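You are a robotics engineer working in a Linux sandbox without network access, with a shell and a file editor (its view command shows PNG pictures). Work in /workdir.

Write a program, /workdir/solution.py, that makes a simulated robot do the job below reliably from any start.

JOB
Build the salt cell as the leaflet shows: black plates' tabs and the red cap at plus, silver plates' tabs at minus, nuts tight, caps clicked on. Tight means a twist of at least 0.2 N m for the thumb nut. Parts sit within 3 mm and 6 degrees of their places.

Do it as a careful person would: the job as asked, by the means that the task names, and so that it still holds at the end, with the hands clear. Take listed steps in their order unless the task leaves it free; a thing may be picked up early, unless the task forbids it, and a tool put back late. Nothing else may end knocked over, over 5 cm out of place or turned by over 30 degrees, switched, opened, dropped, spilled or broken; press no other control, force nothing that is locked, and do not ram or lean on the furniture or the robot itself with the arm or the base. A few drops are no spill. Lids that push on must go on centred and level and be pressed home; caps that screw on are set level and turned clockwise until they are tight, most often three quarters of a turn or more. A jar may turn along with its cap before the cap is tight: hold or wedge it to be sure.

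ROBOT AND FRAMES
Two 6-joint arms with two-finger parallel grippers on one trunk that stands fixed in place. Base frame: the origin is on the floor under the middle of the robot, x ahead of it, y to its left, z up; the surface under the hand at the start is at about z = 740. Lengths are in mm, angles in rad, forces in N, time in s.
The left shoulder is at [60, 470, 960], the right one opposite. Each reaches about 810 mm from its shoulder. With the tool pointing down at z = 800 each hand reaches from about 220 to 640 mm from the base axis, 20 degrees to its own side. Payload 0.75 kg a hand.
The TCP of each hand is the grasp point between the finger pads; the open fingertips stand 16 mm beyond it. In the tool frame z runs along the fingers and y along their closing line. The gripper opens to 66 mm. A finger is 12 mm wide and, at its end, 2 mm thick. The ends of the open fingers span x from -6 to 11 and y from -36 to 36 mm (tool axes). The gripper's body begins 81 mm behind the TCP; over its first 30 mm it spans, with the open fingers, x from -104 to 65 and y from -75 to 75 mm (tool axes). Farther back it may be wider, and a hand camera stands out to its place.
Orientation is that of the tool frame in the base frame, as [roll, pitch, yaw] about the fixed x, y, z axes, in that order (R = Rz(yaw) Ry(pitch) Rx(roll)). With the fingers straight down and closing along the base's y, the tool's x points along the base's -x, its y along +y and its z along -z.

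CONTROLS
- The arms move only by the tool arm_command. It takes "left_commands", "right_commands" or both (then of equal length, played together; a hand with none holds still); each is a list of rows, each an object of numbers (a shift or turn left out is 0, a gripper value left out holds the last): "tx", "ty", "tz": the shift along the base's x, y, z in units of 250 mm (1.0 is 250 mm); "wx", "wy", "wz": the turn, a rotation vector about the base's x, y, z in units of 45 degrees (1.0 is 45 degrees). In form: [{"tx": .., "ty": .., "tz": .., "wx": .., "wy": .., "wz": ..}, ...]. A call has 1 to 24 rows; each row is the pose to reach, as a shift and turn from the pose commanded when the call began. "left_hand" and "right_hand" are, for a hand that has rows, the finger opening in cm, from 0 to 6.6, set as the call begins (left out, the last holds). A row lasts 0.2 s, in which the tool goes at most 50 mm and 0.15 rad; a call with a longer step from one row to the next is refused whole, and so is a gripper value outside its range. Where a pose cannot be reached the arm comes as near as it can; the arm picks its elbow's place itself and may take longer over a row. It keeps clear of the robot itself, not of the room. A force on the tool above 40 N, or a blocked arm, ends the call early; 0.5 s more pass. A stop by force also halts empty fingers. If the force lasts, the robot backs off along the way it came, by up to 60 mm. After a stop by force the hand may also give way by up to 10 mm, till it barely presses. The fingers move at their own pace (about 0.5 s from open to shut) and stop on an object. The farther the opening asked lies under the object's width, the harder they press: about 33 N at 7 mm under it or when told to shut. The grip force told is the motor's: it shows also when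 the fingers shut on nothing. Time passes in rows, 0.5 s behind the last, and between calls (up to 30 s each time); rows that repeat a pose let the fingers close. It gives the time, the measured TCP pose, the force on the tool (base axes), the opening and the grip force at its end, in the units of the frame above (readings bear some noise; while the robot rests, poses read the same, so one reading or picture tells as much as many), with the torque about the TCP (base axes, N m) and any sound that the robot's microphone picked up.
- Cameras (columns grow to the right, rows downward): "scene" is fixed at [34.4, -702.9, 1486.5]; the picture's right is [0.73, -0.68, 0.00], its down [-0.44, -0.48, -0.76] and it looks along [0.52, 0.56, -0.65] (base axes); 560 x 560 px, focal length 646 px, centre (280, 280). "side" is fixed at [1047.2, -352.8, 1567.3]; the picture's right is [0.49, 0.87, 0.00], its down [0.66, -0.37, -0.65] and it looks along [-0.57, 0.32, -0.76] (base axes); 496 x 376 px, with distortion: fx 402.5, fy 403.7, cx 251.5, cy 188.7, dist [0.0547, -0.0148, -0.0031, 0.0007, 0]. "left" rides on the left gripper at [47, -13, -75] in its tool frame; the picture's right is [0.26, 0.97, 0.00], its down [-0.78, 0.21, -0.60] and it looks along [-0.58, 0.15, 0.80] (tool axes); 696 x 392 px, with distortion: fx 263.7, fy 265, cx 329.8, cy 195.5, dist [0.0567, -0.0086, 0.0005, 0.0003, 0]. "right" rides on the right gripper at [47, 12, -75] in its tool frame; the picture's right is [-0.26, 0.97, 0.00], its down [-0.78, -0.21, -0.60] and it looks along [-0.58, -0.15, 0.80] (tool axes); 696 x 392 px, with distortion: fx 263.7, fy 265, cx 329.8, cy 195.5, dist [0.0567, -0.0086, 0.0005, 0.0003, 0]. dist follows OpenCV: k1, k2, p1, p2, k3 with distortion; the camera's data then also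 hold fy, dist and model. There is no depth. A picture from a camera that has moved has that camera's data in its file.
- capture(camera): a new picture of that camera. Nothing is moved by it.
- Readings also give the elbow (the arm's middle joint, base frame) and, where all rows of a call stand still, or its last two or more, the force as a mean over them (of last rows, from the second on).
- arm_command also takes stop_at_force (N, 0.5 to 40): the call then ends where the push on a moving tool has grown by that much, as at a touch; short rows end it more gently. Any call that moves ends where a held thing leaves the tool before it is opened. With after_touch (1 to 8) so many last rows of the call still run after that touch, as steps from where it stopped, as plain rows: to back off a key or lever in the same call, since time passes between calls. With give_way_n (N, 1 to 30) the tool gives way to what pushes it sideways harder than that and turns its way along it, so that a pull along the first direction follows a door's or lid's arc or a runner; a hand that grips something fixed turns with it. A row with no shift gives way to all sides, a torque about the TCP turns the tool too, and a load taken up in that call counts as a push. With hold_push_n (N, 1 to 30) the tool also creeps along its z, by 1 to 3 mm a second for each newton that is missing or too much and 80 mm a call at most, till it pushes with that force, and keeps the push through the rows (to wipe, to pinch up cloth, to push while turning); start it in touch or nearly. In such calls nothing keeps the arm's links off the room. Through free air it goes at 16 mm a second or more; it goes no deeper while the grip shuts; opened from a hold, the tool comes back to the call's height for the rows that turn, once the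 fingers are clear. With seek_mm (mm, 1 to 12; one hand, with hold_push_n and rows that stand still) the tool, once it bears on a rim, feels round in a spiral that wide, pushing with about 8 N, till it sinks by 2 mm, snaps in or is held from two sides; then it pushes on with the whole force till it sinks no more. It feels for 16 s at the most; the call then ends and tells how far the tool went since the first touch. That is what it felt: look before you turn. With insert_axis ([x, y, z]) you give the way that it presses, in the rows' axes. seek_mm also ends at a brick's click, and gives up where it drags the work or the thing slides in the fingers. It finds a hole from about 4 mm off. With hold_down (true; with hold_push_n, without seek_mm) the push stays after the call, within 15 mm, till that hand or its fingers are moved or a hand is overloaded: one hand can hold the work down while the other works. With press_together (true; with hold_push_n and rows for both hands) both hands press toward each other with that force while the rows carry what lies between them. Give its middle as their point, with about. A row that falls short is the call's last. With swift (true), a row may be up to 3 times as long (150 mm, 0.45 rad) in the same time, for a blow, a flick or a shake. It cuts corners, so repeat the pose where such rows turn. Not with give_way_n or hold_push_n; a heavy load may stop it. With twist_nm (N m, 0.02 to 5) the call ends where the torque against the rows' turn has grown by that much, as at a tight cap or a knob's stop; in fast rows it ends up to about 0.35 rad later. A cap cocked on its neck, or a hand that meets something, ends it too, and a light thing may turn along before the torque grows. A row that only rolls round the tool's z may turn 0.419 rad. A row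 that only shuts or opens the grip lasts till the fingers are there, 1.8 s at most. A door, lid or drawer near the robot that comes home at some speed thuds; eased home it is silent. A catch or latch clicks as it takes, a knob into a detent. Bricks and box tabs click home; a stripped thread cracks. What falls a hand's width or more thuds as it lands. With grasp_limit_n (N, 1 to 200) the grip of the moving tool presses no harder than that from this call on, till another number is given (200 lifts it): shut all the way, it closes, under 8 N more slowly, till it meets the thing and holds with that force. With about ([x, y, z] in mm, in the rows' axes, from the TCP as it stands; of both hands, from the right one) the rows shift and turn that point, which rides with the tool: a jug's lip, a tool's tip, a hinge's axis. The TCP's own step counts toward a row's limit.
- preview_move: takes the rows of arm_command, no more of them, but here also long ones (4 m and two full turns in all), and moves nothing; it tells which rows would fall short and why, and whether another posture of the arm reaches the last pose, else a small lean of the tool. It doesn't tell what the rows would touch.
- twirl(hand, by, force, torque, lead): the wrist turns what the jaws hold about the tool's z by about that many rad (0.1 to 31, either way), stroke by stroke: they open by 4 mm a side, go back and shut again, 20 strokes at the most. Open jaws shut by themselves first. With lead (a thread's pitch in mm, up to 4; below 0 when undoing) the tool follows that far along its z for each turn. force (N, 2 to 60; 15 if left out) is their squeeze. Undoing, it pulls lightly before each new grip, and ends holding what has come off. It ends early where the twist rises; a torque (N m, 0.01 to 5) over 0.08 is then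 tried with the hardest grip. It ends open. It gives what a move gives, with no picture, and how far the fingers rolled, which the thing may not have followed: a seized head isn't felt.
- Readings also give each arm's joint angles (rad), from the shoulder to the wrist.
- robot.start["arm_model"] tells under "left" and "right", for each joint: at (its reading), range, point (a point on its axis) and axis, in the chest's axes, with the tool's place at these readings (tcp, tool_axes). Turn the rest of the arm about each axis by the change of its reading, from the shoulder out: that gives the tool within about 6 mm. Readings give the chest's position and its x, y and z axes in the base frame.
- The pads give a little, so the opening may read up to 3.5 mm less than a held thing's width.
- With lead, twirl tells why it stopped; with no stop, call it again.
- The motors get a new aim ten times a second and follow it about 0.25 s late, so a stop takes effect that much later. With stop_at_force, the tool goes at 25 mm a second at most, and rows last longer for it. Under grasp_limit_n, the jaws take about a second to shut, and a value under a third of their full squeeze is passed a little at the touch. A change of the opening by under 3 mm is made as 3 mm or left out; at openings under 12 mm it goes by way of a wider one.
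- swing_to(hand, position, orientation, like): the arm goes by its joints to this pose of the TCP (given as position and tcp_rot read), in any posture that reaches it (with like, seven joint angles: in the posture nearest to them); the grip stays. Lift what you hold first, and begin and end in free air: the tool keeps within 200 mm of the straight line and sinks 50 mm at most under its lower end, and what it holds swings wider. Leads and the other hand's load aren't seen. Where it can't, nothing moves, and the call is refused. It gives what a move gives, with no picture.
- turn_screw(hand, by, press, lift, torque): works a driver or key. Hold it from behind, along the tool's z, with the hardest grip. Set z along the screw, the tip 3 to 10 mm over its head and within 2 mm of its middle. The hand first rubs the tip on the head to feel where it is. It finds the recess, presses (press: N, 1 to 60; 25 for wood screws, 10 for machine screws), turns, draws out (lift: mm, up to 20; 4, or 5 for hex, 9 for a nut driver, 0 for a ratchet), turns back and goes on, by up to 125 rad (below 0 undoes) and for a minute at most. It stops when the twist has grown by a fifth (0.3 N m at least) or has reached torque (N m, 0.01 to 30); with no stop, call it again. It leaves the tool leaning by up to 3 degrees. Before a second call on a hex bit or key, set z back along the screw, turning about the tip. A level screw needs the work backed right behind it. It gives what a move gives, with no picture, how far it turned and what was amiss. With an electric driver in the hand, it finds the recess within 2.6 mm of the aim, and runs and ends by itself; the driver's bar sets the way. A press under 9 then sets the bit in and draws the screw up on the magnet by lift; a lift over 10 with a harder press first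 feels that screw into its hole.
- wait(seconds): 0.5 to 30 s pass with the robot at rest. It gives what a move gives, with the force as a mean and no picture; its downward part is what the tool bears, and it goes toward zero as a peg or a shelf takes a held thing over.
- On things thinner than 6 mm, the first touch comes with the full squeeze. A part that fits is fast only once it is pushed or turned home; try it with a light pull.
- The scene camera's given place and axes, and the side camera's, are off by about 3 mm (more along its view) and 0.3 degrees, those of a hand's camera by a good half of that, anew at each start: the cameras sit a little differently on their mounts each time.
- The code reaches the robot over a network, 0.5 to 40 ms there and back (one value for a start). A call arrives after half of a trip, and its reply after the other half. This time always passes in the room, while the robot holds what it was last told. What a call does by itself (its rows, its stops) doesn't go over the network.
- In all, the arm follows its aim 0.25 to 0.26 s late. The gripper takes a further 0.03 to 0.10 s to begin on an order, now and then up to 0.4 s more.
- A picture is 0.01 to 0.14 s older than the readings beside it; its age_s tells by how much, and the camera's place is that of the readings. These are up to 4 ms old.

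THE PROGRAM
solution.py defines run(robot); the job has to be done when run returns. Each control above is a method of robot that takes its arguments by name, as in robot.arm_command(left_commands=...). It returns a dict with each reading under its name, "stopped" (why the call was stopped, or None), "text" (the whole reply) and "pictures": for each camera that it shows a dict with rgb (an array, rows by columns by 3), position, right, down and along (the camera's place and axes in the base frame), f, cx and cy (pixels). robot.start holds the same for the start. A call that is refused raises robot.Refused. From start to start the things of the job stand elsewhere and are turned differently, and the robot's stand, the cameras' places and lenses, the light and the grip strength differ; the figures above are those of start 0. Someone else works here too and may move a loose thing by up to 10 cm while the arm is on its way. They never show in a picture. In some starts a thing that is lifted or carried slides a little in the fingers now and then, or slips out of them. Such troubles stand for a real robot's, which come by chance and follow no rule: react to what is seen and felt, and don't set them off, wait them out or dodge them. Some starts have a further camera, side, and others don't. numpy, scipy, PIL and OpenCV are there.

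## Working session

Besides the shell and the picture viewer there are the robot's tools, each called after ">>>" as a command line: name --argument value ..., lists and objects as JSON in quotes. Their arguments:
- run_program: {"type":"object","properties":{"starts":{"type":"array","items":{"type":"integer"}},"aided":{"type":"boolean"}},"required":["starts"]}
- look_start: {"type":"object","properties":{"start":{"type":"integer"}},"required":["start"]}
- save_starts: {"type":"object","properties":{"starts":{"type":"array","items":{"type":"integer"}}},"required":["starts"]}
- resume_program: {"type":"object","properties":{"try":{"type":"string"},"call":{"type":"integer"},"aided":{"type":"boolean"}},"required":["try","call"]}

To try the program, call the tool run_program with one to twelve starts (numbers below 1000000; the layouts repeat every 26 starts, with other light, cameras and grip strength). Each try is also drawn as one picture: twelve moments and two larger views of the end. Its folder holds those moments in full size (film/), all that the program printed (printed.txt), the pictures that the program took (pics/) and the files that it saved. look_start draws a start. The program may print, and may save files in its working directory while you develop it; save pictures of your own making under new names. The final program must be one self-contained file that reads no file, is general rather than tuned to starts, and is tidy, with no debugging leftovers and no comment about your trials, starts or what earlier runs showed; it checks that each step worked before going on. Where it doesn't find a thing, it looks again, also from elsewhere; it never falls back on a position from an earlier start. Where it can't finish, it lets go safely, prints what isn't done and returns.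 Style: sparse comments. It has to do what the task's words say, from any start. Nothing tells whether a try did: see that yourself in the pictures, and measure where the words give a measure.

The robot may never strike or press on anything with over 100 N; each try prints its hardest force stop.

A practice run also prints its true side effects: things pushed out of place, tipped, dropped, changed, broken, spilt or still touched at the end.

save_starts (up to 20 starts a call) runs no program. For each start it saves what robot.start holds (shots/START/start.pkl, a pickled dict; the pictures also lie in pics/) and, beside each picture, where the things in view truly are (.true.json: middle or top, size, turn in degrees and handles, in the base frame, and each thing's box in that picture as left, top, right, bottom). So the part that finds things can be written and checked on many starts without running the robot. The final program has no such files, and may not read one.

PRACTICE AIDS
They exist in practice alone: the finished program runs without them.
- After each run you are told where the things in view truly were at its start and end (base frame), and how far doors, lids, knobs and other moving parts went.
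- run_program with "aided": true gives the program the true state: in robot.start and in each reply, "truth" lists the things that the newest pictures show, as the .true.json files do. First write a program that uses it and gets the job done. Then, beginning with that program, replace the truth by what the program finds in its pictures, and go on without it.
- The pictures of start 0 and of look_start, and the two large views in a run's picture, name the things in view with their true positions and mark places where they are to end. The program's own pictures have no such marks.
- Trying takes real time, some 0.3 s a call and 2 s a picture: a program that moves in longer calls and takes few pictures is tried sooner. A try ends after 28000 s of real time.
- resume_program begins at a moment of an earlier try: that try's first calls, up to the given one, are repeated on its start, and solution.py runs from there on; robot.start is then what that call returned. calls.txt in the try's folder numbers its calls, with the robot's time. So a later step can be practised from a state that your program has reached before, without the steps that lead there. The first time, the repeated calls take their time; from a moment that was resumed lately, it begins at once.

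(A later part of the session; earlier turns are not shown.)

```bash
cd /workdir/dev; cat src/d_world.py src/e_arm.py src/e_arm2.py
```

```text
# ---------------------------------------------------------------- what is known of the world

class Thing:
    """A part or a camera. `seat` is its pose on the hand or the cell that carries it, else in the base frame."""

    def __init__(self, kind, seat, carrier=None):
        self.kind, self.seat, self.carrier = kind, seat, carrier
        self.solids = SHAPES.get(kind, [])
        self.low = np.min([solid.lo for solid in self.solids] or [0 * UP], 0)
        self.high = np.max([solid.hi for solid in self.solids] or [0 * UP], 0)
        self.corners = np.stack(np.meshgrid(*zip(self.low, self.high)), -1).reshape(-1, 3)
        self.slots = None
        self.sought, self.match = 0, 0.0

    @property
    def pose(self):
        return self.seat if self.carrier is None else self.carrier.pose @ self.seat

    @property
    def place(self):
        return self.pose[:3, 3]

    def slopes(self, size):
        """Its twist per unit of each of the world's unknowns."""
        if self.carrier is None:
            H, R = np.zeros((6, size)), np.eye(3)
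        else:
            H, R = self.carrier.slopes(size), self.carrier.pose[:3, :3]
            H[:3] += np.cross(H[3:].T, R @ self.seat[:3, 3]).T
        H[:, self.slots] = np.kron(np.eye(2), R)
        return H

    def correct(self, change):
        self.seat = twisted(self.seat, change)


class World:
    """One Kalman filter over the arms' errors, the cameras' mounts and the parts' poses."""

    def __init__(self):
        self.members, self.things = [], []
        self.doubt = np.zeros((0, 0))

    @property
    def cell(self):
        return next((thing for thing in self.things if thing.kind == 'cell'), None)

    def loose(self, kind):
        return [thing for thing in self.things if thing.kind == kind and thing.carrier is None]

    def enrol(self, member, doubt):
        member.slots = slice(len(self.doubt), len(self.doubt) + len(doubt))
        self.doubt = np.pad(self.doubt, (0, len(doubt)))
        self.members.append(member)
        self.reset(member.slots, doubt)
        return member

    def add(self, kind, pose, doubt, carrier=None):
        thing = self.enrol(Thing(kind, pose), doubt)
        self.put(thing, pose, doubt, carrier)
        self.things.append(thing)
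        return thing

    def seeming(self, camera, place):
        """The twist, per unit of each unknown, that a camera's errors put into what it finds on a level face."""
        H, ray = camera.slopes(len(self.doubt)), place - camera.place
        shift = H[:3] + np.cross(H[3:].T, ray).T
        return np.r_[shift - np.outer(ray / ray[2], shift[2]), np.outer(UP, H[5])]

    def discover(self, kind, pose, doubt, camera):
        """Adds a thing whose pose shares the errors of the camera that found it."""
        thing = self.add(kind, pose, doubt)
        link = np.eye(len(self.doubt))
        link[thing.slots] += self.seeming(camera, thing.place)
        self.doubt = link @ self.doubt @ link.T
        return thing

    def reset(self, slots, doubt, kept=0.0):
        self.doubt[slots] *= kept
        self.doubt[:, slots] *= kept
        self.doubt[slots, slots] += doubt

    def put(self, thing, pose, doubt, carrier=None):
        thing.seat, thing.carrier = pose if carrier is None else inv(carrier.pose) @ pose, carrier
        self.blur(thing, doubt, 0.0)

    def blur(self, thing, doubt, kept=1.0):
        """Adds a doubt that is given in the thing's own axes."""
        turn = np.kron(np.eye(2), thing.seat[:3, :3])
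        self.reset(thing.slots, turn @ doubt @ turn.T, kept)

    def observe(self, camera, view, least=0.55, tries=1):
        """Fits the things in view, and learns from it if enough of their edges are found."""
        view.camera = camera.pose
        for thing in self.things:
            thing.sought, thing.match = 0, 0.0
            self.blur(thing, spread([0.03, 0.03, 0], [0, 0, 0.02]))
        seen = [thing for thing in self.things if view.shows(thing.solids, thing.pose)]
        if not seen:
            return False
        root = np.linalg.cholesky(self.doubt + 1e-12 * np.eye(len(self.doubt)))
        basis = np.array([member.slopes(len(root)) for member in (camera, *seen)]) @ root
        _, size, axes = np.linalg.svd((basis * TWIST_SCALE[:, None]).reshape(-1, len(root)), full_matrices=False)
        axes = axes[size > 0.05].T
        for number in range(tries):
            guess = np.random.default_rng(number).standard_normal(axes.shape[1]) * min(number, 1.2)
            unknowns, left, sought, found = view.fit([(thing.solids, thing.pose) for thing in seen], basis @ axes, guess)
            for thing, count, share in zip(seen, sought, found / np.maximum(sought, 12)):
                thing.sought, thing.match = count, share
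            if found.sum() >= max(least * sought.sum(), 15):
                gain = root @ axes
                self.doubt -= gain @ (np.eye(len(left)) - left) @ gain.T
                for member in self.members:
                    member.correct((gain @ unknowns)[member.slots])
                view.camera = camera.pose
                return True
        return False


# ---------------------------------------------------------------- arms

ELBOW = np.array([59.55, 0, 300])
UPPER, FORE, HAND = norm(ELBOW), 300.0, 199.8
CRANK = np.arctan2(ELBOW[0], ELBOW[2])
JOINT_READINGS = [0, 1, 3, 4, 5, 6]
JOINT_SIGNS = {'left': np.array([-1, 1, 1, -1, 1, -1]), 'right': np.ones(6)}
JOINT_LOW = np.array([-3.0, -1.7, 0.44, -2.95, 0.15, -3.02])
JOINT_HIGH = np.array([3.0, 1.195, 3.0, 2.95, 2.15, 3.02])
ROW_KEYS = ('tx', 'ty', 'tz', 'wx', 'wy', 'wz')
ROW_UNITS = np.array([250, 250, 250, 45 * DEG, 45 * DEG, 45 * DEG])


def forward(q):
    """The tool's pose from the shoulder, and its twist per unit of each joint."""
    R0 = rot_z(q[0])
    R1 = R0 @ rot_y(q[1])
    R2 = R1 @ rot_y(q[2])
    R3 = R2 @ rot_z(q[3])
    R5 = R3 @ rot_y(q[4]) @ rot_z(q[5])
    elbow = R1 @ ELBOW
    wrist = elbow + R2[:, 2] * FORE
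    tcp = wrist + R5[:, 2] * HAND
    axes = np.array([UP, R0[:, 1], R0[:, 1], R2[:, 2], R3[:, 1], R5[:, 2]])
    levers = tcp - np.array([0 * UP, 0 * UP, elbow, wrist, wrist, wrist])
    return frame(tcp, R5), np.c_[np.cross(axes, levers), axes].T


def inverse(pose):
    """Joint angles for a pose from the shoulder; out of reach, the arm is stretched toward it."""
    wrist = pose[:3, 3] - pose[:3, 2] * HAND
    bend = np.arccos(np.clip((wrist @ wrist - UPPER ** 2 - FORE ** 2) / (2 * UPPER * FORE), -1, 1))
    lean = np.arctan2(norm(wrist[:2]), wrist[2]) - np.arctan2(FORE * np.sin(bend), UPPER + FORE * np.cos(bend))
    return with_wrist([heading(wrist), lean - CRANK, bend + CRANK], pose[:3, :3])


def with_wrist(q, R):
    """The first three of these joints, and a wrist that gives the tool the axes R."""
    M = (rot_z(q[0]) @ rot_y(q[1] + q[2])).T @ R
    return np.array([*q[:3], np.arctan2(M[1, 2], M[0, 2]), np.arccos(np.clip(M[2, 2], -1, 1)), np.arctan2(M[2, 1], -M[2, 0])])


def reachable(q):
    return bool(np.all((JOINT_LOW < q) & (q < JOINT_HIGH)))


def loads(q):
    """A measure of the torque that the arm's weight puts on each joint."""
    elbow, wrist = UPPER * np.sin(q[1] + CRANK), FORE * np.sin(q[1] + q[2])
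    across = np.cos(q[1] + q[2]) * np.cos(q[3]) * np.sin(q[4]) + np.sin(q[1] + q[2]) * np.cos(q[4])
    roll = -np.sin(q[1] + q[2]) * np.sin(q[3]) * np.sin(q[4])
    pitch = np.sin(q[1] + q[2]) * np.cos(q[3]) * np.cos(q[4]) + np.cos(q[1] + q[2]) * np.sin(q[4])
    return np.array([0, 3 * elbow + 2 * wrist + 100 * across, 2 * wrist + 100 * across, 100 * roll, 100 * pitch, 0]) / 300


def pointing(azimuth, tilt, roll=0.0):
    """Tool axes: fingers down, leaning by `tilt` toward `azimuth`. At a roll of pi the camera is on top."""
    return rot_z(azimuth) @ rot_y(np.pi - tilt) @ rot_z(roll)


def between(A, B, count):
    twist = twist_between(A, B)
    return [twisted(A, twist * (k + 1) / count) for k in range(count)]


def pose_of_camera(picture):
    axes = np.array([picture['right'], picture['down'], picture['along']]).T
    return frame(picture['position'], Rotation.from_matrix(axes).as_matrix())


class Arm:
    """One arm, steered in joint space: its aim leads each joint by that joint's sag and friction."""

    SAG = np.array([0, -6.4, -2.7, -23, -20, 0]) * 1e-3
    FRICTION = np.array([2.7, 7, 6.5, 4.7, 4.7, 4.2]) * 1e-3
    FRICTION_PER_LOAD = np.array([0, 3.8, 0, 0, 0, 0]) * 1e-3
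    STIFFNESS = np.array([43, 265, 227, 78, 37, 10.4]) * 1e3  # N mm per rad
    SLACK = np.array([0.5, 0.7, 0.7, 0.3, 0.3, 0.3]) * 1e-3
    # Errors of the readings: joint offsets, give under load, the shoulder's twist, and a passing twist of the tool.
    OFFSETS, GIVE, STAND, PASSING = slice(0, 6), slice(6, 12), slice(12, 18), slice(18, 24)
    ERROR_SIZES = np.r_[np.array([10, 10, 10, 40, 45, 50, 0, 1.5, 3, 6, 6, 0]) * 1e-3,
                        8, 6, 3, 0.005, 0.005, 0.002, 0.3, 0.3, 0.3, 0.0012, 0.0012, 0.0012]

    def __init__(self, robot, world, side):
        self.robot, self.world, self.side = robot, world, side
        start = robot.start
        self.shoulder = np.add(start['chest position'], start['arm_model'][side]['point'][1])
        self.errors = np.zeros(24)
        self.slots = None
        world.enrol(self, np.diag(self.ERROR_SIZES ** 2))
        self.reply, self.q = start, self.joints(start)
        self.way = np.zeros(6)
        self.aim = self.aim_for(self.q, self.way)
        self.pose = self.tool(self.q)
        mount = inv(shifted(forward(self.q)[0], self.shoulder)) @ pose_of_camera(start['pictures'][side])
        self.camera = world.enrol(Thing(side, mount, self), spread(1.7, 0.2))
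        self.sample_view = View(start['pictures'][side], self.camera.pose, mount, 66)
        self.white, self.heard = None, ''

    def joints(self, reply):
        """The joint readings, which are coarse, refined by the pose that is read beside them."""
        q = np.array(reply[self.side + '_joint angles'])[JOINT_READINGS] * JOINT_SIGNS[self.side]
        R = Rotation.from_euler('xyz', reply[self.side + '_tcp_rot']).as_matrix()
        T, J = forward(q)
        weight = np.array([0.007, 0.007, 0.007, 1, 1, 1])
        miss = twist_between(T, frame(reply[self.side + '_position'] - self.shoulder, R))
        return q + np.linalg.lstsq(np.r_[J * weight[:, None], np.eye(6)], np.r_[miss * weight, np.zeros(6)])[0]

    @property
    def opening(self):
        return self.reply[self.side + '_gripper_width']

    def tool(self, q):
        """Where the tool truly is at these joint readings."""
        e = self.errors
        T = forward(q + e[self.OFFSETS] + e[self.GIVE] * loads(q))[0]
        return twisted(twisted(frame(self.shoulder), e[self.STAND]) @ T, e[self.PASSING])

    def solve(self, pose):
        """The joint readings at which the tool truly has this pose."""
        e = self.errors
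        q = inverse(inv(twisted(frame(self.shoulder), e[self.STAND])) @ twisted(pose, -e[self.PASSING]))
        q = q - e[self.OFFSETS]
        return q - e[self.GIVE] * loads(q - e[self.GIVE] * loads(q))

    def slopes(self, size):
        T, J = forward(self.q + self.errors[self.OFFSETS])
        stand = np.eye(6)
        stand[:3, 3:] = np.cross(np.eye(3), T[:3, 3]).T
        H = np.zeros((6, size))
        H[:, self.slots] = np.c_[J, J * loads(self.q), stand, np.eye(6)]
        return H

    def correct(self, change):
        self.errors += change
        self.pose = self.tool(self.q)

    def aim_for(self, q, way):
        load = loads(q)
        return q + self.SAG * load + way * (self.FRICTION + self.FRICTION_PER_LOAD * abs(load))

    def send(self, aims, opening=None, **options):
        """Plays joint aims as rows. Tells why the robot stopped, if it did."""
        rows = []
        for before, aim in zip([self.aim] + aims, aims):
            step = twist_between(forward(before)[0], forward(aim)[0])
            rows += list(np.linspace(before, aim, int(max(norm(step[:3]) / 47, norm(step[3:]) / 0.14)) + 2)[1:])
        if opening is not None:
            options[self.side + '_hand'] = float(np.clip(opening, 0, 66)) / 10
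        for first in range(0, len(rows), 24):
            start = forward(self.aim)[0]
            commands = [dict(zip(ROW_KEYS, (twist_between(start, forward(aim)[0]) / ROW_UNITS).tolist()))
                        for aim in rows[first:first + 24]]
            try:
                self.reply = self.robot.arm_command(**{self.side + '_commands': commands}, **options)
            except self.robot.Refused as refusal:
                self.arrive()
                raise Trouble(str(refusal)) from refusal
            self.heard += self.reply.get('heard', '')
            self.aim = rows[first:first + 24][-1]
            stopped = self.reply['stopped'] or next((key for key in self.reply if 'out of reach' in key), None)
            if stopped:
                return stopped
        return None

    def follow(self, path, opening=None, pause=0, touch=False, **options):
        """Leads the joints along a path, after `pause` rows for the fingers. Without a touch it learns from its miss."""
        aims, q, way = [self.aim] * pause, self.q, self.way
        for number, target in enumerate(path):
            moves = ((target - q) * way > 0) | (abs(target - q) > self.SLACK)
            way = np.where(moves, np.sign(target - q), way)
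            if number == 0 and (way != self.way).any():
                aims.append(self.aim_for(q, way))
            q = np.where(moves, target, q)
            aims.append(self.aim_for(q, way))
        stopped = self.send(aims + aims[-1:], opening, **options)
        self.way = way
        self.arrive(stopped)
        if len(path) and not (stopped or touch):
            miss = norm(forward(q)[1] @ (self.q - q) * TWIST_SCALE)
            self.aim = self.aim + (self.q - q) * (0.2 if miss < 7 else 0.7)
        return stopped

    def arrive(self, stopped=None):
        q = self.joints(self.reply)
        if stopped:
            self.aim, self.way = q, np.zeros(6)
        kept = np.exp(-norm(q - self.q) / 0.25)
        J = forward(q)[1] * np.minimum(0.4 * abs(q - self.q) + 1e-4, 0.2e-3)
        passing = slice(self.slots.start + self.PASSING.start, self.slots.stop)
        self.world.reset(passing, (1 - kept ** 2) * np.diag(self.ERROR_SIZES[self.PASSING] ** 2) + J @ J.T, kept)
        self.errors[self.PASSING] *= kept
        self.q, self.pose = q, self.tool(q)

    def line(self, start, end, step=25.0):
        twist = twist_between(start, end)
        count = int(max(norm(twist[:3]), 250 * norm(twist[3:])) / step) + 1
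        return [self.solve(pose) for pose in between(start, end, count)]

    def capture(self):
        picture = self.robot.capture(camera=self.side)['pictures'][self.side]
        view = View(picture, self.camera.pose, self.camera.seat, self.opening)
        if self.white is None:
            self.white = view.table_colour()
        view.balance(self.white)
        return view


# ---------------------------------------------------------------- moving clear of things

def shell(x, y, z, step):
    """Points on the faces of a box."""
    grid = np.stack(np.meshgrid(*[np.linspace(a, b, int((b - a) / step) + 2) for a, b in (x, y, z)], indexing='ij'), -1)
    skin = np.ones(grid.shape[:3], bool)
    skin[1:-1, 1:-1, 1:-1] = False
    return grid[skin]


HOUSING = np.concatenate([shell((-22, 22), (-74, 74), (-98, -72), 8), shell((-105, -30), (-23, 23), (-138, -90), 10),
                          shell((30, 63), (3, 21), (-92, -70), 9), shell((-30, 30), (-22, 22), (-140, -92), 10),
                          shell((-30, 30), (-32, 32), (-215, -140), 12)])
FINGER = np.concatenate([*np.linspace(FINGER_TIP, FINGER_WAIST, 11),
                         shell((-22, 22), (4, 25), (-48, -30), 8), shell((-29, 29), (2, 28), (-72, -48), 9)])
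PLINTH = box('jet', (-300, 170), (-800, 800), (TABLE, 845))
LEAFLET_BEHIND, LEAFLET_SIDE, LEAFLET_LEAN = 125, 330, 0.25  # the room behind the cell that is left to the leaflet
HOVER = 32
HOME = (0, -0.1, 2.1, 0, 1.0)
Vantage = namedtuple('Vantage', 'cost hand pose')


def cost_of(choice):
    return choice.cost


class Hand(Arm):
    """An arm that plans its way among the known things."""

    @property
    def load(self):
        return next((thing for thing in self.world.things if thing.carrier is self), None)

    def outer_points(self, poses, opening, load=None):
        """Points on the hand, and on a load, for each tool pose."""
        parts = [HOUSING * [1, -np.sign(self.shoulder[1]), 1]]
        parts += [(FINGER + [0, opening / 2, 0]) * [1, side, 1] for side in SIDES]
        if load is not None:
            parts += [carry(load.seat, shell(*zip(solid.lo, solid.hi), 9)) for solid in load.solids]
        poses = np.asarray(poses)
        return np.concatenate(parts) @ poses[:, :3, :3].transpose(0, 2, 1) + poses[:, None, :3, 3]

    def room(self, poses, opening, load=None, spare=()):
        """For each tool pose, the gap between the hand and the nearest thing, up to 25 mm."""
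        points = self.outer_points(poses, opening, load)
        gaps = np.minimum(points[..., 2] - TABLE, PLINTH.distance(points))
        gaps[:, len(HOUSING):] += 10 * (load is None)  # fingers may come down to the table
        lowest, highest = points.min((0, 1)), points.max((0, 1))
        for thing in self.world.things:
            if not isinstance(thing.carrier, Arm) and thing not in spare:
                corners = carry(thing.pose, thing.corners)
                low, high = corners.min(0) - 28, corners.max(0) + 28
                if np.all((low < highest) & (high > lowest)):
                    near = np.all((points > low) & (points < high), -1)
                    local = carry(inv(thing.pose), points[near])
                    gaps[near] = np.min([gaps[near]] + [solid.distance(local) for solid in thing.solids], 0)
        gaps[:, :len(HOUSING)] -= 3
        return np.minimum(gaps.min(1), 25)

    def strain(self, pose):
        """How awkward a tool pose is for the joints; infinite where they cannot take it."""
        q = self.solve(pose)
        over = [(1.2 - q[2]) / 0.2, (0.58 - q[4]) / 0.1, (abs(q[3]) - 2.0) / 0.4, (abs(q[5]) - 2.6) / 0.15, (q[1] - 1.0) / 0.1]
        return np.sum(np.maximum(over, 0) ** 2) if reachable(q) else np.inf

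    def ascent(self, pose, height, pull):
        """Joint path from a pose: straight up at first, then on to a height, drawn in toward the shoulder."""
        inward = unit((self.shoulder - pose[:3, 3]) * [1, 1, 0])
        rise = max(height - pose[2, 3], 0)
        knee = shifted(pose, min(rise, 25) * UP)
        for more in range(0, 100, 5):
            top = shifted(pose, rise * UP + (pull + more) * inward)
            if self.solve(top)[2] > 0.7:
                break
        return [self.solve(pose)] + self.line(pose, knee, 30)[:bool(rise)] + self.line(knee, top, 40)[:9 * (rise > 25 or pull + more > 0)]

    def crossings(self, a, b):
        """Joint paths from a to b. Those that keep a load level come first."""
        A, B = forward(a)[0], forward(b)[0]
        shift = norm((A - B)[:3, 3])
        if self.load:
            change = B[:3, :3] @ A[:3, :3].T
            yaw = np.arctan2(change[1, 0] - change[0, 1], change[0, 0] + change[1, 1])
            rest = vector_of(rot_z(-yaw) @ change)
            for turn in (yaw, yaw - np.copysign(2 * np.pi, yaw)):
                shares = np.linspace(0, 1, int(max(shift / 38, np.hypot(turn, norm(rest)) / 0.13)) + 2)
                yield [with_wrist(a + (b - a) * k, rot_z(turn * k) @ rot_of(rest * k) @ A[:3, :3]) for k in shares]
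        yield list(np.linspace(a, b, int(max(shift / 42, abs(b - a).max() / 0.13)) + 2))

    def passes(self, path, opening, gap):
        path = np.array(path)
        if not reachable(path[1:-1]) or len(path) > 1 and abs(np.diff(path, axis=0)).max() > 0.6:
            return False
        poses = [self.tool(q) for q in np.r_[path, (path[1:] + path[:-1]) / 2]]
        return self.room(poses, opening, self.load).min() >= gap

    def nears_leaflet(self, poses, opening, load=None):
        cell = self.world.cell
        if cell is None:
            return False
        x, y, z = (self.outer_points(poses, opening, load) - cell.place).T
        return np.any((abs(y) < LEAFLET_SIDE) & (x > LEAFLET_BEHIND + LEAFLET_LEAN * z))

    def route(self, goal, opening):
        """Joint path up, across and down to a pose, or None."""
        needed = np.minimum(self.room([self.pose, goal], opening, self.load) - 1.5, 6)
        for choice in range(3):
            for pull, height in [(pull, height) for pull in (0, 60, 130) for height in (0, 800, 835, 870, 910, 960)]:
                up, down = self.ascent(self.pose, height, pull), self.ascent(goal, height, pull)
                for across in list(self.crossings(up[-1], down[-1]))[choice:choice + 1]:
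                    if (self.passes(across, opening, 16 if len(across) > 2 else min(needed))
                            and not self.nears_leaflet([self.tool(q) for q in across], opening, self.load)
                            and self.passes(up, opening, needed[0]) and self.passes(down, opening, needed[1])):
                        return up[1:] + across[1:] + down[-2::-1]
        return None

    def move(self, path, opening=None, **options):
        """Follows a path and notices a load that is gone."""
        stopped = self.follow(path, opening, **options)
        load = self.load
        if load and opening is None and (self.opening < PARTS[load.kind].width - 7 or 'left the tool' in (stopped or '')):
            raise Lost(load, 'slipped out of the fingers')
        return stopped

    def go(self, pose, step=25.0, **options):
        path = self.line(self.pose, pose, step)
        if not reachable(np.array(path[-1])):
            raise Trouble('out of reach')
        return self.move(path, **options)

    def travel(self, goal, opening=None):
        for _ in range(3):
            path = self.route(goal, max(self.opening, opening or 0)) if reachable(self.solve(goal)) else None
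            if path is None:
                raise Trouble('no clear way')
            if not self.move(path, opening):
                return
        raise Trouble('the arm is held up')

    def park(self):
        q = np.r_[HOME, self.q[5]]
        if abs(q - self.q).max() > 0.1:
            self.travel(self.tool(q))

    def vantage(self, spot, roll, distance=300):
        """The cost and the pose of looking down on a spot as steeply as the arm allows."""
        options = []
        for tilt, more in product(range(0, 56, 7), (1, 1.3)):
            R = pointing(heading(spot - self.shoulder), tilt * DEG, roll)
            ray = R @ rot_y(-20 * DEG) @ UP
            pose = frame(spot - ray * distance * more - R @ self.camera.seat[:3, 3], R)
            cost = self.strain(pose) + 8 * ray[:2] @ ray[:2] + 5 * (more - 1)
            if cost < np.inf and (pose[2, 3] < TABLE + distance * 0.45 or pose[0, 3] < PLINTH.hi[0] + 50
                                  or self.nears_leaflet([pose], 66)):
                cost = np.inf
            options.append(Vantage(cost, self, pose))
        return min(options, key=cost_of)

    def grip(self, opening):
        self.follow([], opening, pause=2)

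    def look(self):
        """Takes a picture and learns from it. A load that has slid in the fingers is sought more widely."""
        view, load = self.capture(), self.load
        if load:
            self.world.blur(load, spread(0.25, np.multiply(0.4, PARTS[load.kind].play)))
        self.world.observe(self.camera, view)
        if load and load.match < 0.6:
            self.world.blur(load, spread(3, np.multiply(5, PARTS[load.kind].play)))
            self.world.observe(self.camera, view)
        return view
```

```bash
cd /workdir/dev; cat src/f_find.py src/g_plan.py
```

```text
# ---------------------------------------------------------------- finding things

REACH = 745
ODD = 2.3
STEP = 1.5
GRID = np.stack(np.meshgrid(np.arange(140, 880, STEP), np.arange(-820, 720, STEP), [TABLE], indexing='ij'), -1)[:, :, 0]
WITHIN_REACH = (np.hypot(GRID[..., 0] - 60, abs(GRID[..., 1]) - 470) < REACH) & (GRID[..., 0] > 215)
SPOTS = GRID[::14, ::14][WITHIN_REACH[::14, ::14]]
RACKED = ('black plate', 'silver plate', 'bar')
Find = namedtuple('Find', 'share pose')


@cache
def stencils(kind, yaw):
    """For each height of a kind's main colour: a filter that rewards its face and punishes what lies around it."""
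    faces = [s for s in SHAPES[kind] if s.material == SHAPES[kind][0].material and s.edges]
    if 'cap' in kind:
        faces = [box('jet', (-CAP_RADIUS, CAP_RADIUS), (-CAP_LENGTH / 2, CAP_LENGTH / 2), (0, CAP_RADIUS))]
    half = int(max(norm(np.maximum(abs(s.lo), abs(s.hi))[:2]) for s in faces) / STEP) + 6
    spots = np.stack(np.meshgrid(*[np.arange(-half, half + 1) * STEP] * 2, [0], indexing='ij'), -1)[:, :, 0] @ rot_z(yaw)
    gaps = [s.distance(spots + s.middle * UP) for s in faces]
    outside = np.min(gaps, 0)
    filters = []
    for top in sorted({s.hi[2] for s in faces}):
        gap = np.min([g for g, s in zip(gaps, faces) if s.hi[2] == top], 0)
        face, around = gap < 0, (outside > 1) & (gap < 7)
        hole = np.any([norm(spots[..., :2] - (x, y), axis=-1) < r - 0.5 for x, y, r in faces[0].holes] or [gap > 999], 0)
        face &= ~hole
        weights = face / face.sum() - around / around.sum()
        if kind == 'ring':
            weights = (weights + face / face.sum() - hole / hole.sum()) / 2
        filters.append((top, weights.astype(np.float32)))
    return filters


def candidates(view, kind, level):
    """Scores and poses at which the picture's colours look like this kind, the best first."""
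    features = colour_features(view.image)
    yaws = [0] if kind in ('ring', 'nut') else np.arange(0, 180 if kind == 'bar' or 'cap' in kind else 360, 7.5) * DEG
    rows, columns = np.nonzero(norm(GRID - view.camera[:3, 3], axis=-1) < 520)
    window = np.s_[rows.min():rows.max(), columns.min():columns.max()]
    grid, maps, scores = GRID[window], {}, []
    for top, _ in stencils(kind, 0):
        pixels = view.pixels(grid + (level - TABLE + top) * UP)
        seen = view.sample(features, pixels)
        like = seen @ [-1, 1, 1] if kind == 'ring' else np.exp(-strangeness(seen, SHAPES[kind][0].material) ** 2 / 8)
        maps[top] = (like * view.visible(pixels)).astype(np.float32)
    for yaw in yaws:
        scores.append(np.mean([cv2.filter2D(maps[top], -1, weights) for top, weights in stencils(kind, yaw)], 0))
    best, turn = np.max(scores, 0) * (WITHIN_REACH[window] & view.covers(grid)), np.argmax(scores, 0)
    peaks = np.argwhere((best == cv2.dilate(best, np.ones((11, 11)))) & (best > 0.25))
    peaks = sorted(map(tuple, peaks), key=lambda peak: -best[peak])
    return [(best[peak], resting(kind, *grid[peak][:2], yaws[turn[peak]], level)) for peak in peaks]


def in_rack(view, kind, pose):
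    beside = [(side * (SHAPES[kind][0].hi[0] + gap), y, -4) for side in SIDES for gap in (4, 9) for y in range(-40, 41, 10)]
    return kind in RACKED and view.oddness(carry(pose, beside), 'wood') < 2.5


def settled(view, kind, pose, things):
    """Slides a find along the line of sight, down onto the first of these things or the table."""
    main = SHAPES[kind][0]
    middle, level = carry(pose, main.middle), TABLE + RACK_TOP * (kind in RACKED)
    ray = middle - view.camera[:3, 3]
    shifts = np.outer(np.arange(TABLE + ROD_TOP, TABLE - 0.1, -0.5) - level, ray / ray[2])
    feet = middle * [1, 1, 0] + (level - 0.3) * UP + np.outer(np.linspace(-55, 55, 23) * (kind in RACKED), pose[:3, 1])
    borne = feet[0, 2] + shifts[:, 2] < TABLE
    for thing in things:
        local = carry(inv(thing.pose), feet + shifts[:, None])
        borne |= np.any([solid.distance(local) < 0 for solid in thing.solids], (0, 2))
    return shifted(pose, shifts[borne.argmax()])


def flip(kind):
    return frame(CAP_LENGTH * UP, rot_y(np.pi)) if 'cap' in kind else frame(R=rot_z(np.pi))


def faces_wrong_way(view, cap):
    """Whether a cap shows a dark hole in place of its crown, or none in place of its mouth."""
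    facing = unit(view.camera[:3, 3] - cap.place) @ cap.pose[:3, 2]
    circle = np.array([rot_z(a)[0] for a in np.arange(12) * 30 * DEG])
    middles = np.array([(x, y, CAP_LENGTH * (facing > 0)) for x, y in product(np.arange(-3.5, 3.6, 0.5), repeat=2)])[:, None]
    hole, rim = (view.sample(view.image, view.pixels(carry(cap.pose, middles + radius * circle))).mean(-1) for radius in (1.5, 4.6))
    shade = np.min(hole.mean(1) / np.percentile(rim, 15, axis=1))
    LOG('mouth', cap.kind, round(facing, 2), round(shade, 2))
    return shade < 0.64 if facing > 0.5 else shade > 0.85 and facing < -0.5


def try_way(view, kind, pose, others, play):
    """Fits one thing alone. Gives the share of its edges that are found, and its pose."""
    basis = np.zeros((len(others) + 2, 6, 6))
    basis[1] = np.kron(np.eye(2), pose[:3, :3]) @ np.sqrt(lying(kind, 2, 4) + play)
    unknowns, _, sought, found = view.fit([(SHAPES[kind], pose), *[(other.solids, other.pose) for other in others]], basis)
    whole = len(view.model_edges([(SHAPES[kind], pose)], masked=False)[0])
    return Find(found[0] / max(sought[0], 0.95 * whole, 12), twisted(pose, basis[1] @ unknowns))


def try_out(view, kind, pose, others, play):
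    ways = [pose, pose @ flip(kind)][:1 if kind in ('ring', 'nut', 'bar') else 2]
    return max((try_way(view, kind, way, others, play) for way in ways), key=lambda find: find.share)


def clearance(things, points):
    """How far each point lies beside the nearest of these things."""
    gaps = np.full(np.shape(points)[:-1], 99.0)
    for thing in things:
        middle = carry(thing.pose, (thing.low + thing.high) / 2)
        local = carry(inv(thing.pose), np.multiply(points, [1, 1, 0]) + middle * UP)
        gaps = np.minimum(gaps, box('wood', *zip(thing.low, thing.high)).distance(local))
    return gaps


class Scout:
    """Finds the things, and with them the arms' errors."""

    def __init__(self, robot):
        self.robot, self.world = robot, World()
        self.hands = [Hand(robot, self.world, side) for side in ('right', 'left')]
        self.active, self.chance = self.hands[0], np.random.default_rng(0)
        self.interest = np.ones(len(SPOTS))  # how much another look at each spot is worth
        self.patience = np.ones(len(SPOTS))  # how much a doubtful find there adds to that
        self.at_work = False

    def nearest(self, spot):
        return min(self.hands, key=lambda hand: norm(spot - hand.shoulder))

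    def engage(self, hand):
        for other in self.hands:
            if other is not hand:
                other.park()
        self.active = hand
        return hand

    def missing(self, kind):
        return (1 if kind == 'cell' else PARTS[kind].count) - sum(thing.kind == kind for thing in self.world.things)

    def detect(self, hand, view, kind):
        """Adds the parts of a kind that show. One that has gone astray may lie on other things, a long one askew."""
        world, main = self.world, SHAPES[kind][0]
        play = spread([0, 0, 2.5], [3, 3, 0]) * (self.at_work and kind in RACKED)
        for score, pose in candidates(view, kind, TABLE + RACK_TOP * (kind in RACKED))[:4 + 2 * PARTS[kind].count]:
            odd = view.oddness(carry(pose, np.linspace(main.lo, main.hi, 22)[3:-3]), main.material)
            bases = [thing for thing in world.things if thing.kind == 'jig' or self.at_work and thing.kind != kind]
            others = [thing for thing in world.things if thing not in bases]
            if self.at_work or not in_rack(view, kind, pose):
                pose = settled(view, kind, pose, bases)
            if self.missing(kind) and clearance(others, pose[:3, 3]) > main.hi[0] - 4 and odd < ODD:
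                near = [thing for thing in world.things if clearance([thing], pose[:3, 3]) < 90]
                share, pose = try_out(view, kind, pose, near, play)
                DETECT(kind, score, share, pose, odd)
                if share > 0.85:
                    world.discover(kind, pose, lying(kind, 2.5, 2.5) + play, hand.camera)
                elif score > 0.42 or share > 0.6:
                    self.follow_up(pose, main.hi[1] + 25)

    def find_cell(self, hand, view):
        world = self.world
        for score, pose in candidates(view, 'cell', TABLE)[:2]:
            world.add('cell', pose, lying('cell', 0.5, 0.2), world.discover('jig', pose, lying('jig', 6, 4), hand.camera))
            if world.observe(hand.camera, view, 0.8, 4):
                return
            world.things.clear()
            self.follow_up(pose, 120)

    def follow_up(self, pose, radius):
        around = norm(SPOTS - pose[:3, 3], axis=1) < radius
        self.interest += around * self.patience * 150 / max(around.sum(), 1)
        self.patience[around] *= 0.5

    def scan(self, vantage, kinds, least=0.55, tries=1):
        """Looks from a vantage, drops what isn't there and adds what is new. Tells whether known things fitted."""
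        hand, world = vantage.hand, self.world
        self.engage(hand)
        hand.travel(vantage.pose, 66)
        view = hand.capture()
        self.interest *= np.where(view.covers(SPOTS), 0.3, 1)
        if not world.cell:
            return self.find_cell(hand, view)
        fitted = world.observe(hand.camera, view, least, tries)
        SCAN(self, hand, view, fitted)
        if fitted or tries == 1:
            for thing in world.things[2:]:
                if thing.kind in kinds and thing.carrier is None and thing.sought > 15 and thing.match < 0.3:
                    world.things.remove(thing)
            for kind in filter(self.missing, kinds):
                self.detect(hand, view, kind)
        return fitted

    def search(self, kinds, views=25):
        """Looks about, from the most promising vantage each time, till none of these kinds is missing."""
        for _ in range(views):
            if not any(map(self.missing, kinds)):
                return
            options = []
            for spot in self.chance.choice(SPOTS, 14, p=self.interest ** 2 / (self.interest ** 2).sum()):
                for hand, roll in product({self.nearest(spot), self.nearest(spot + self.active.shoulder * [0, 0.3, 0])}, (0, -1.4, 1.4, -2.6, 2.6)):
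                    cost, _, pose = hand.vantage(spot, roll)
                    gain = self.interest[hand.sample_view.covers(SPOTS, pose @ hand.camera.seat)].sum() + 1e-9
                    effort = 1 + cost / 8 + abs(hand.solve(pose) - hand.q).max() / 8 + (hand is not self.active)
                    options.append(Vantage(effort / gain, hand, pose))
            with suppress(Trouble):
                self.scan(min(options, key=cost_of), kinds)

    def need(self, kind):
        """The loose things of a kind, which are sought if none is known."""
        if not self.world.loose(kind):
            self.interest += 0.05
            self.search([kind])
        if not self.world.loose(kind):
            raise Trouble(f'no {kind} is to be found')
        return self.world.loose(kind)

    def survey(self):
        self.interest = np.exp(-abs(SPOTS[:, 1]) / 200) * SPOTS[:, 0]
        self.search(['cell'])
        if not self.world.cell:
            raise Trouble('the cell is not to be found')
        self.interest = np.exp(-(SPOTS[:, 1] / 700) ** 2)
        for hand in self.hands:
            fits = 0
            for roll in (1.3, 0, 2.6, 0.7, 2.0, -1.0):
                if fits < 3:
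                    vantage = hand.vantage(self.world.cell.place + [0, 20, 0], -roll * np.sign(hand.shoulder[1]))
                    fits += self.scan(vantage, PARTS, 0.75, 15)
            if fits < 2:
                raise Trouble(f'the {hand.side} camera does not make out the cell')
        self.search(PARTS)
        self.add_racks()
        self.at_work = True

    def add_racks(self):
        """A rack lies under each row of three."""
        racked = [thing for thing in self.world.things if thing.kind in RACKED and thing.place[2] > TABLE + 5]
        while racked:
            row = [thing for thing in racked if norm(thing.place - racked[0].place) < 2.3 * RACK_PITCH]
            middle = np.mean([thing.place for thing in row], 0)
            self.world.add('rack', frame((*middle[:2], TABLE), row[0].pose[:3, :3]), lying('rack', 1, 1))
            racked = [thing for thing in racked if thing not in row]


# ---------------------------------------------------------------- choosing grips

PAD = np.concatenate([np.linspace(a, b, 150) for a, b in (
    ((-17.8, 0, -30), (-2.7, 0, 16.4)), ((-2.7, 0, 16.4), (9.3, 0, 16.4)), ((9.3, 0, 16.4), (17.2, 0, -30)))])
TILTS = {np.pi: (12, 20, 28, 35, 39, 42), 0: (0, 12, 22, 30, 36, 41, 45, 49)}  # with the camera on top, and underneath
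Grip = namedtuple('Grip', 'cost seat tilt exact')
Leg = namedtuple('Leg', 'cost hand part turn seat berth', defaults=[None] * 5)


def twins(kind, pose):
    """The turns about the upright that leave a part as it is."""
    step = PARTS[kind].symmetry if abs(pose[2, 2]) > 0.7 else 360
    return [frame(R=rot_z(a * DEG)) for a in range(0, 360, step)]


@cache
def grips(kind, level):
    """The ways to hold a kind that rests at this height: pinched along its x, with the tool leaning along its y.

    Only with the camera on top is the view good enough for exact work. A long part reaches farther when it is held
    near its end, and a plate also when the tool cants to one side.
    """
    facts, rest = PARTS[kind], resting(kind, 0, 0, 0, level)
    sides = (1,) if len(twins(kind, rest)) > 1 else (-1, 1) if 'cap' in kind else (1, -1)
    ends = (1, 1.17, 1.55) if facts.spot[1] else (1,)
    found = []
    for side, end, roll in product(sides, ends, TILTS):
        spot = carry(rest, np.multiply(facts.spot, [1, side * end, 1]))
        for tilt, cant in product(TILTS[roll], (0, -4.5, 4.5)):
            if cant and not ('plate' in kind and tilt > 35 and level > TABLE):
                continue
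            R = rot_y(cant * DEG) @ pointing(side * np.pi / 2, tilt * DEG, roll)
            bite = min(facts.bite + abs(R[2, 1]) * facts.width / 2, spot[2] - TABLE - 0.3)
            middle = PAD[np.nonzero(np.diff(PAD @ R[2] < (PAD @ R[2]).min() + bite))[0]].mean(0)
            cost = ((tilt - 33) / 20) ** 2 + 2 * (end - 1) + 2 * bool(cant)
            found.append(Grip(cost, inv(frame(spot - R @ middle, R)) @ rest, tilt, (roll > 0) != ('cap' in kind)))
    return sorted(found, key=cost_of)


class Approach:
    """Tool poses to come down on from `rise` above. What they cost is worked out in full only when asked for."""

    def __init__(self, hand, poses, opening, rise, spare):
        self.hand, self.opening, self.spare = hand, opening, spare
        self.columns = [[shifted(pose, h * UP) for h in np.linspace(0, rise, int(rise / 30) + 2)] for pose in poses]
        self.costs = np.array([hand.strain(pose) for pose in poses])
        self.rolls = np.array([hand.solve(pose)[5] for pose in poses])
        self.settled = np.zeros(len(poses), bool)

    def settle(self, index):
        if not self.settled[index]:
            column = self.columns[index]
            gap = self.hand.room(column, self.opening, spare=self.spare).min()
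            self.costs[index] = max(self.costs[index], self.hand.strain(column[-1]) - 2, np.inf if gap < 1 else 0)
            self.costs[index] += (max(8 - gap, 0) / 3) ** 2 + 3 * self.hand.nears_leaflet(column, self.opening)
            self.settled[index] = True
        return self.costs[index]


class Errand:
    """Taking a kind of part to one of several berths."""

    def __init__(self, kind, berths, rise=HOVER, spare=(), exact=False):
        self.kind, self.berths, self.rise, self.spare, self.exact = kind, berths, rise, list(spare), exact
        self.endings = {}

    def leg(self, hands, part, pose=None, spare=()):
        """The cheapest way to do it in one go, from where the part lies or from `pose`."""
        pose = part.pose if pose is None else pose
        turns, opening = twins(self.kind, pose), PARTS[self.kind].opening
        level = max(round(carry(pose, part.corners)[:, 2].min()), TABLE)
        best = Leg(np.inf)
        for hand in hands:
            if max(norm((place[:3, 3] - hand.shoulder)[:2]) for place in (pose, self.berths[0])) > REACH + 50:
                continue
            for grip in grips(self.kind, level):
                if grip.cost >= best.cost or self.exact and not grip.exact:
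                    continue
                key = hand, grip.seat.round(3).tobytes()
                if key not in self.endings:
                    poses = [berth @ inv(grip.seat) for berth in self.berths]
                    self.endings[key] = Approach(hand, poses, opening, self.rise, self.spare + [part])
                end = self.endings[key]
                if grip.cost + end.costs.min() >= best.cost:
                    continue
                start = Approach(hand, [pose @ turn @ inv(grip.seat) for turn in turns], opening, HOVER, [part, *spare])
                winding = 0.3 * abs(start.rolls[:, None] - end.rolls) + 0.1 * abs(start.rolls[:, None] - hand.q[5])
                while True:
                    costs = grip.cost + start.costs[:, None] + end.costs + winding
                    i, j = np.unravel_index(costs.argmin(), costs.shape)
                    if costs[i, j] >= best.cost:
                        break
                    if start.settled[i] and end.settled[j]:
                        best = Leg(costs[i, j], hand, part, turns[i], grip.seat, self.berths[j])
                    start.settle(i)
                    end.settle(j)
        return best


def free_places(hands, part, obstacles, movable=()):
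    """Some well spread poses for a part on the table within these hands' reach, the most promising first.

    The first hand is the one that takes the part from there.
    """
    turns = twins(part.kind, resting(part.kind, 0, 0, 0, TABLE))
    poses = np.array([resting(part.kind, x, y, yaw * DEG, TABLE) for x in range(270, 520, 20)
                      for y in range(-560, 400, 20) for yaw in range(0, 360 // len(turns), 15)])
    costs = norm(poses[:, :3, 3] - part.place, axis=1) / 500
    for hand, tilt in zip(hands, (39, 20)):
        seat = next(grip.seat for grip in grips(part.kind, TABLE + 10) if grip.tilt == tilt)
        wrists = np.array([carry(turn @ inv(seat), -HAND * UP) for turn in turns])
        wrists = wrists @ poses[:, :3, :3].transpose(0, 2, 1) + poses[:, None, :3, 3]
        stretch = np.maximum(abs(norm(wrists - hand.shoulder, axis=-1) - 400) - 110, 0) / 35
        costs += (stretch ** 2 + (np.maximum(PLINTH.hi[0] + 40 - wrists[..., 0], 0) / 12) ** 2).min(1)
    poses, costs = poses[costs < 25], costs[costs < 25]
    rim = shell(*zip(part.low, part.high), 16) @ poses[:, :3, :3].transpose(0, 2, 1) + poses[:, None, :3, 3]
    gaps = clearance(obstacles, rim).min(1)
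    costs += np.where(gaps < 10, np.inf, (np.maximum(45 - gaps, 0) / 22) ** 2)
    costs += [len(in_the_way(pose, movable)) for pose in poses]
    places = []
    while len(places) < 30 and (costs < np.inf).any():
        places.append(poses[costs.argmin()])
        costs[norm((poses - places[-1])[:, :3, [0, 3]] * [90, 1], axis=(1, 2)) < 38] = np.inf
    return places


def in_the_way(site, parts):
    """The parts that lie where a plate is to be passed on, or where the hand comes down behind it."""
    return [part for part in parts
            if SHAPES['site'][0].distance((part.place - site[:3, 3]) @ site[:3, :3] * [1, 1, 0]) < part.high[0] + 3]
```

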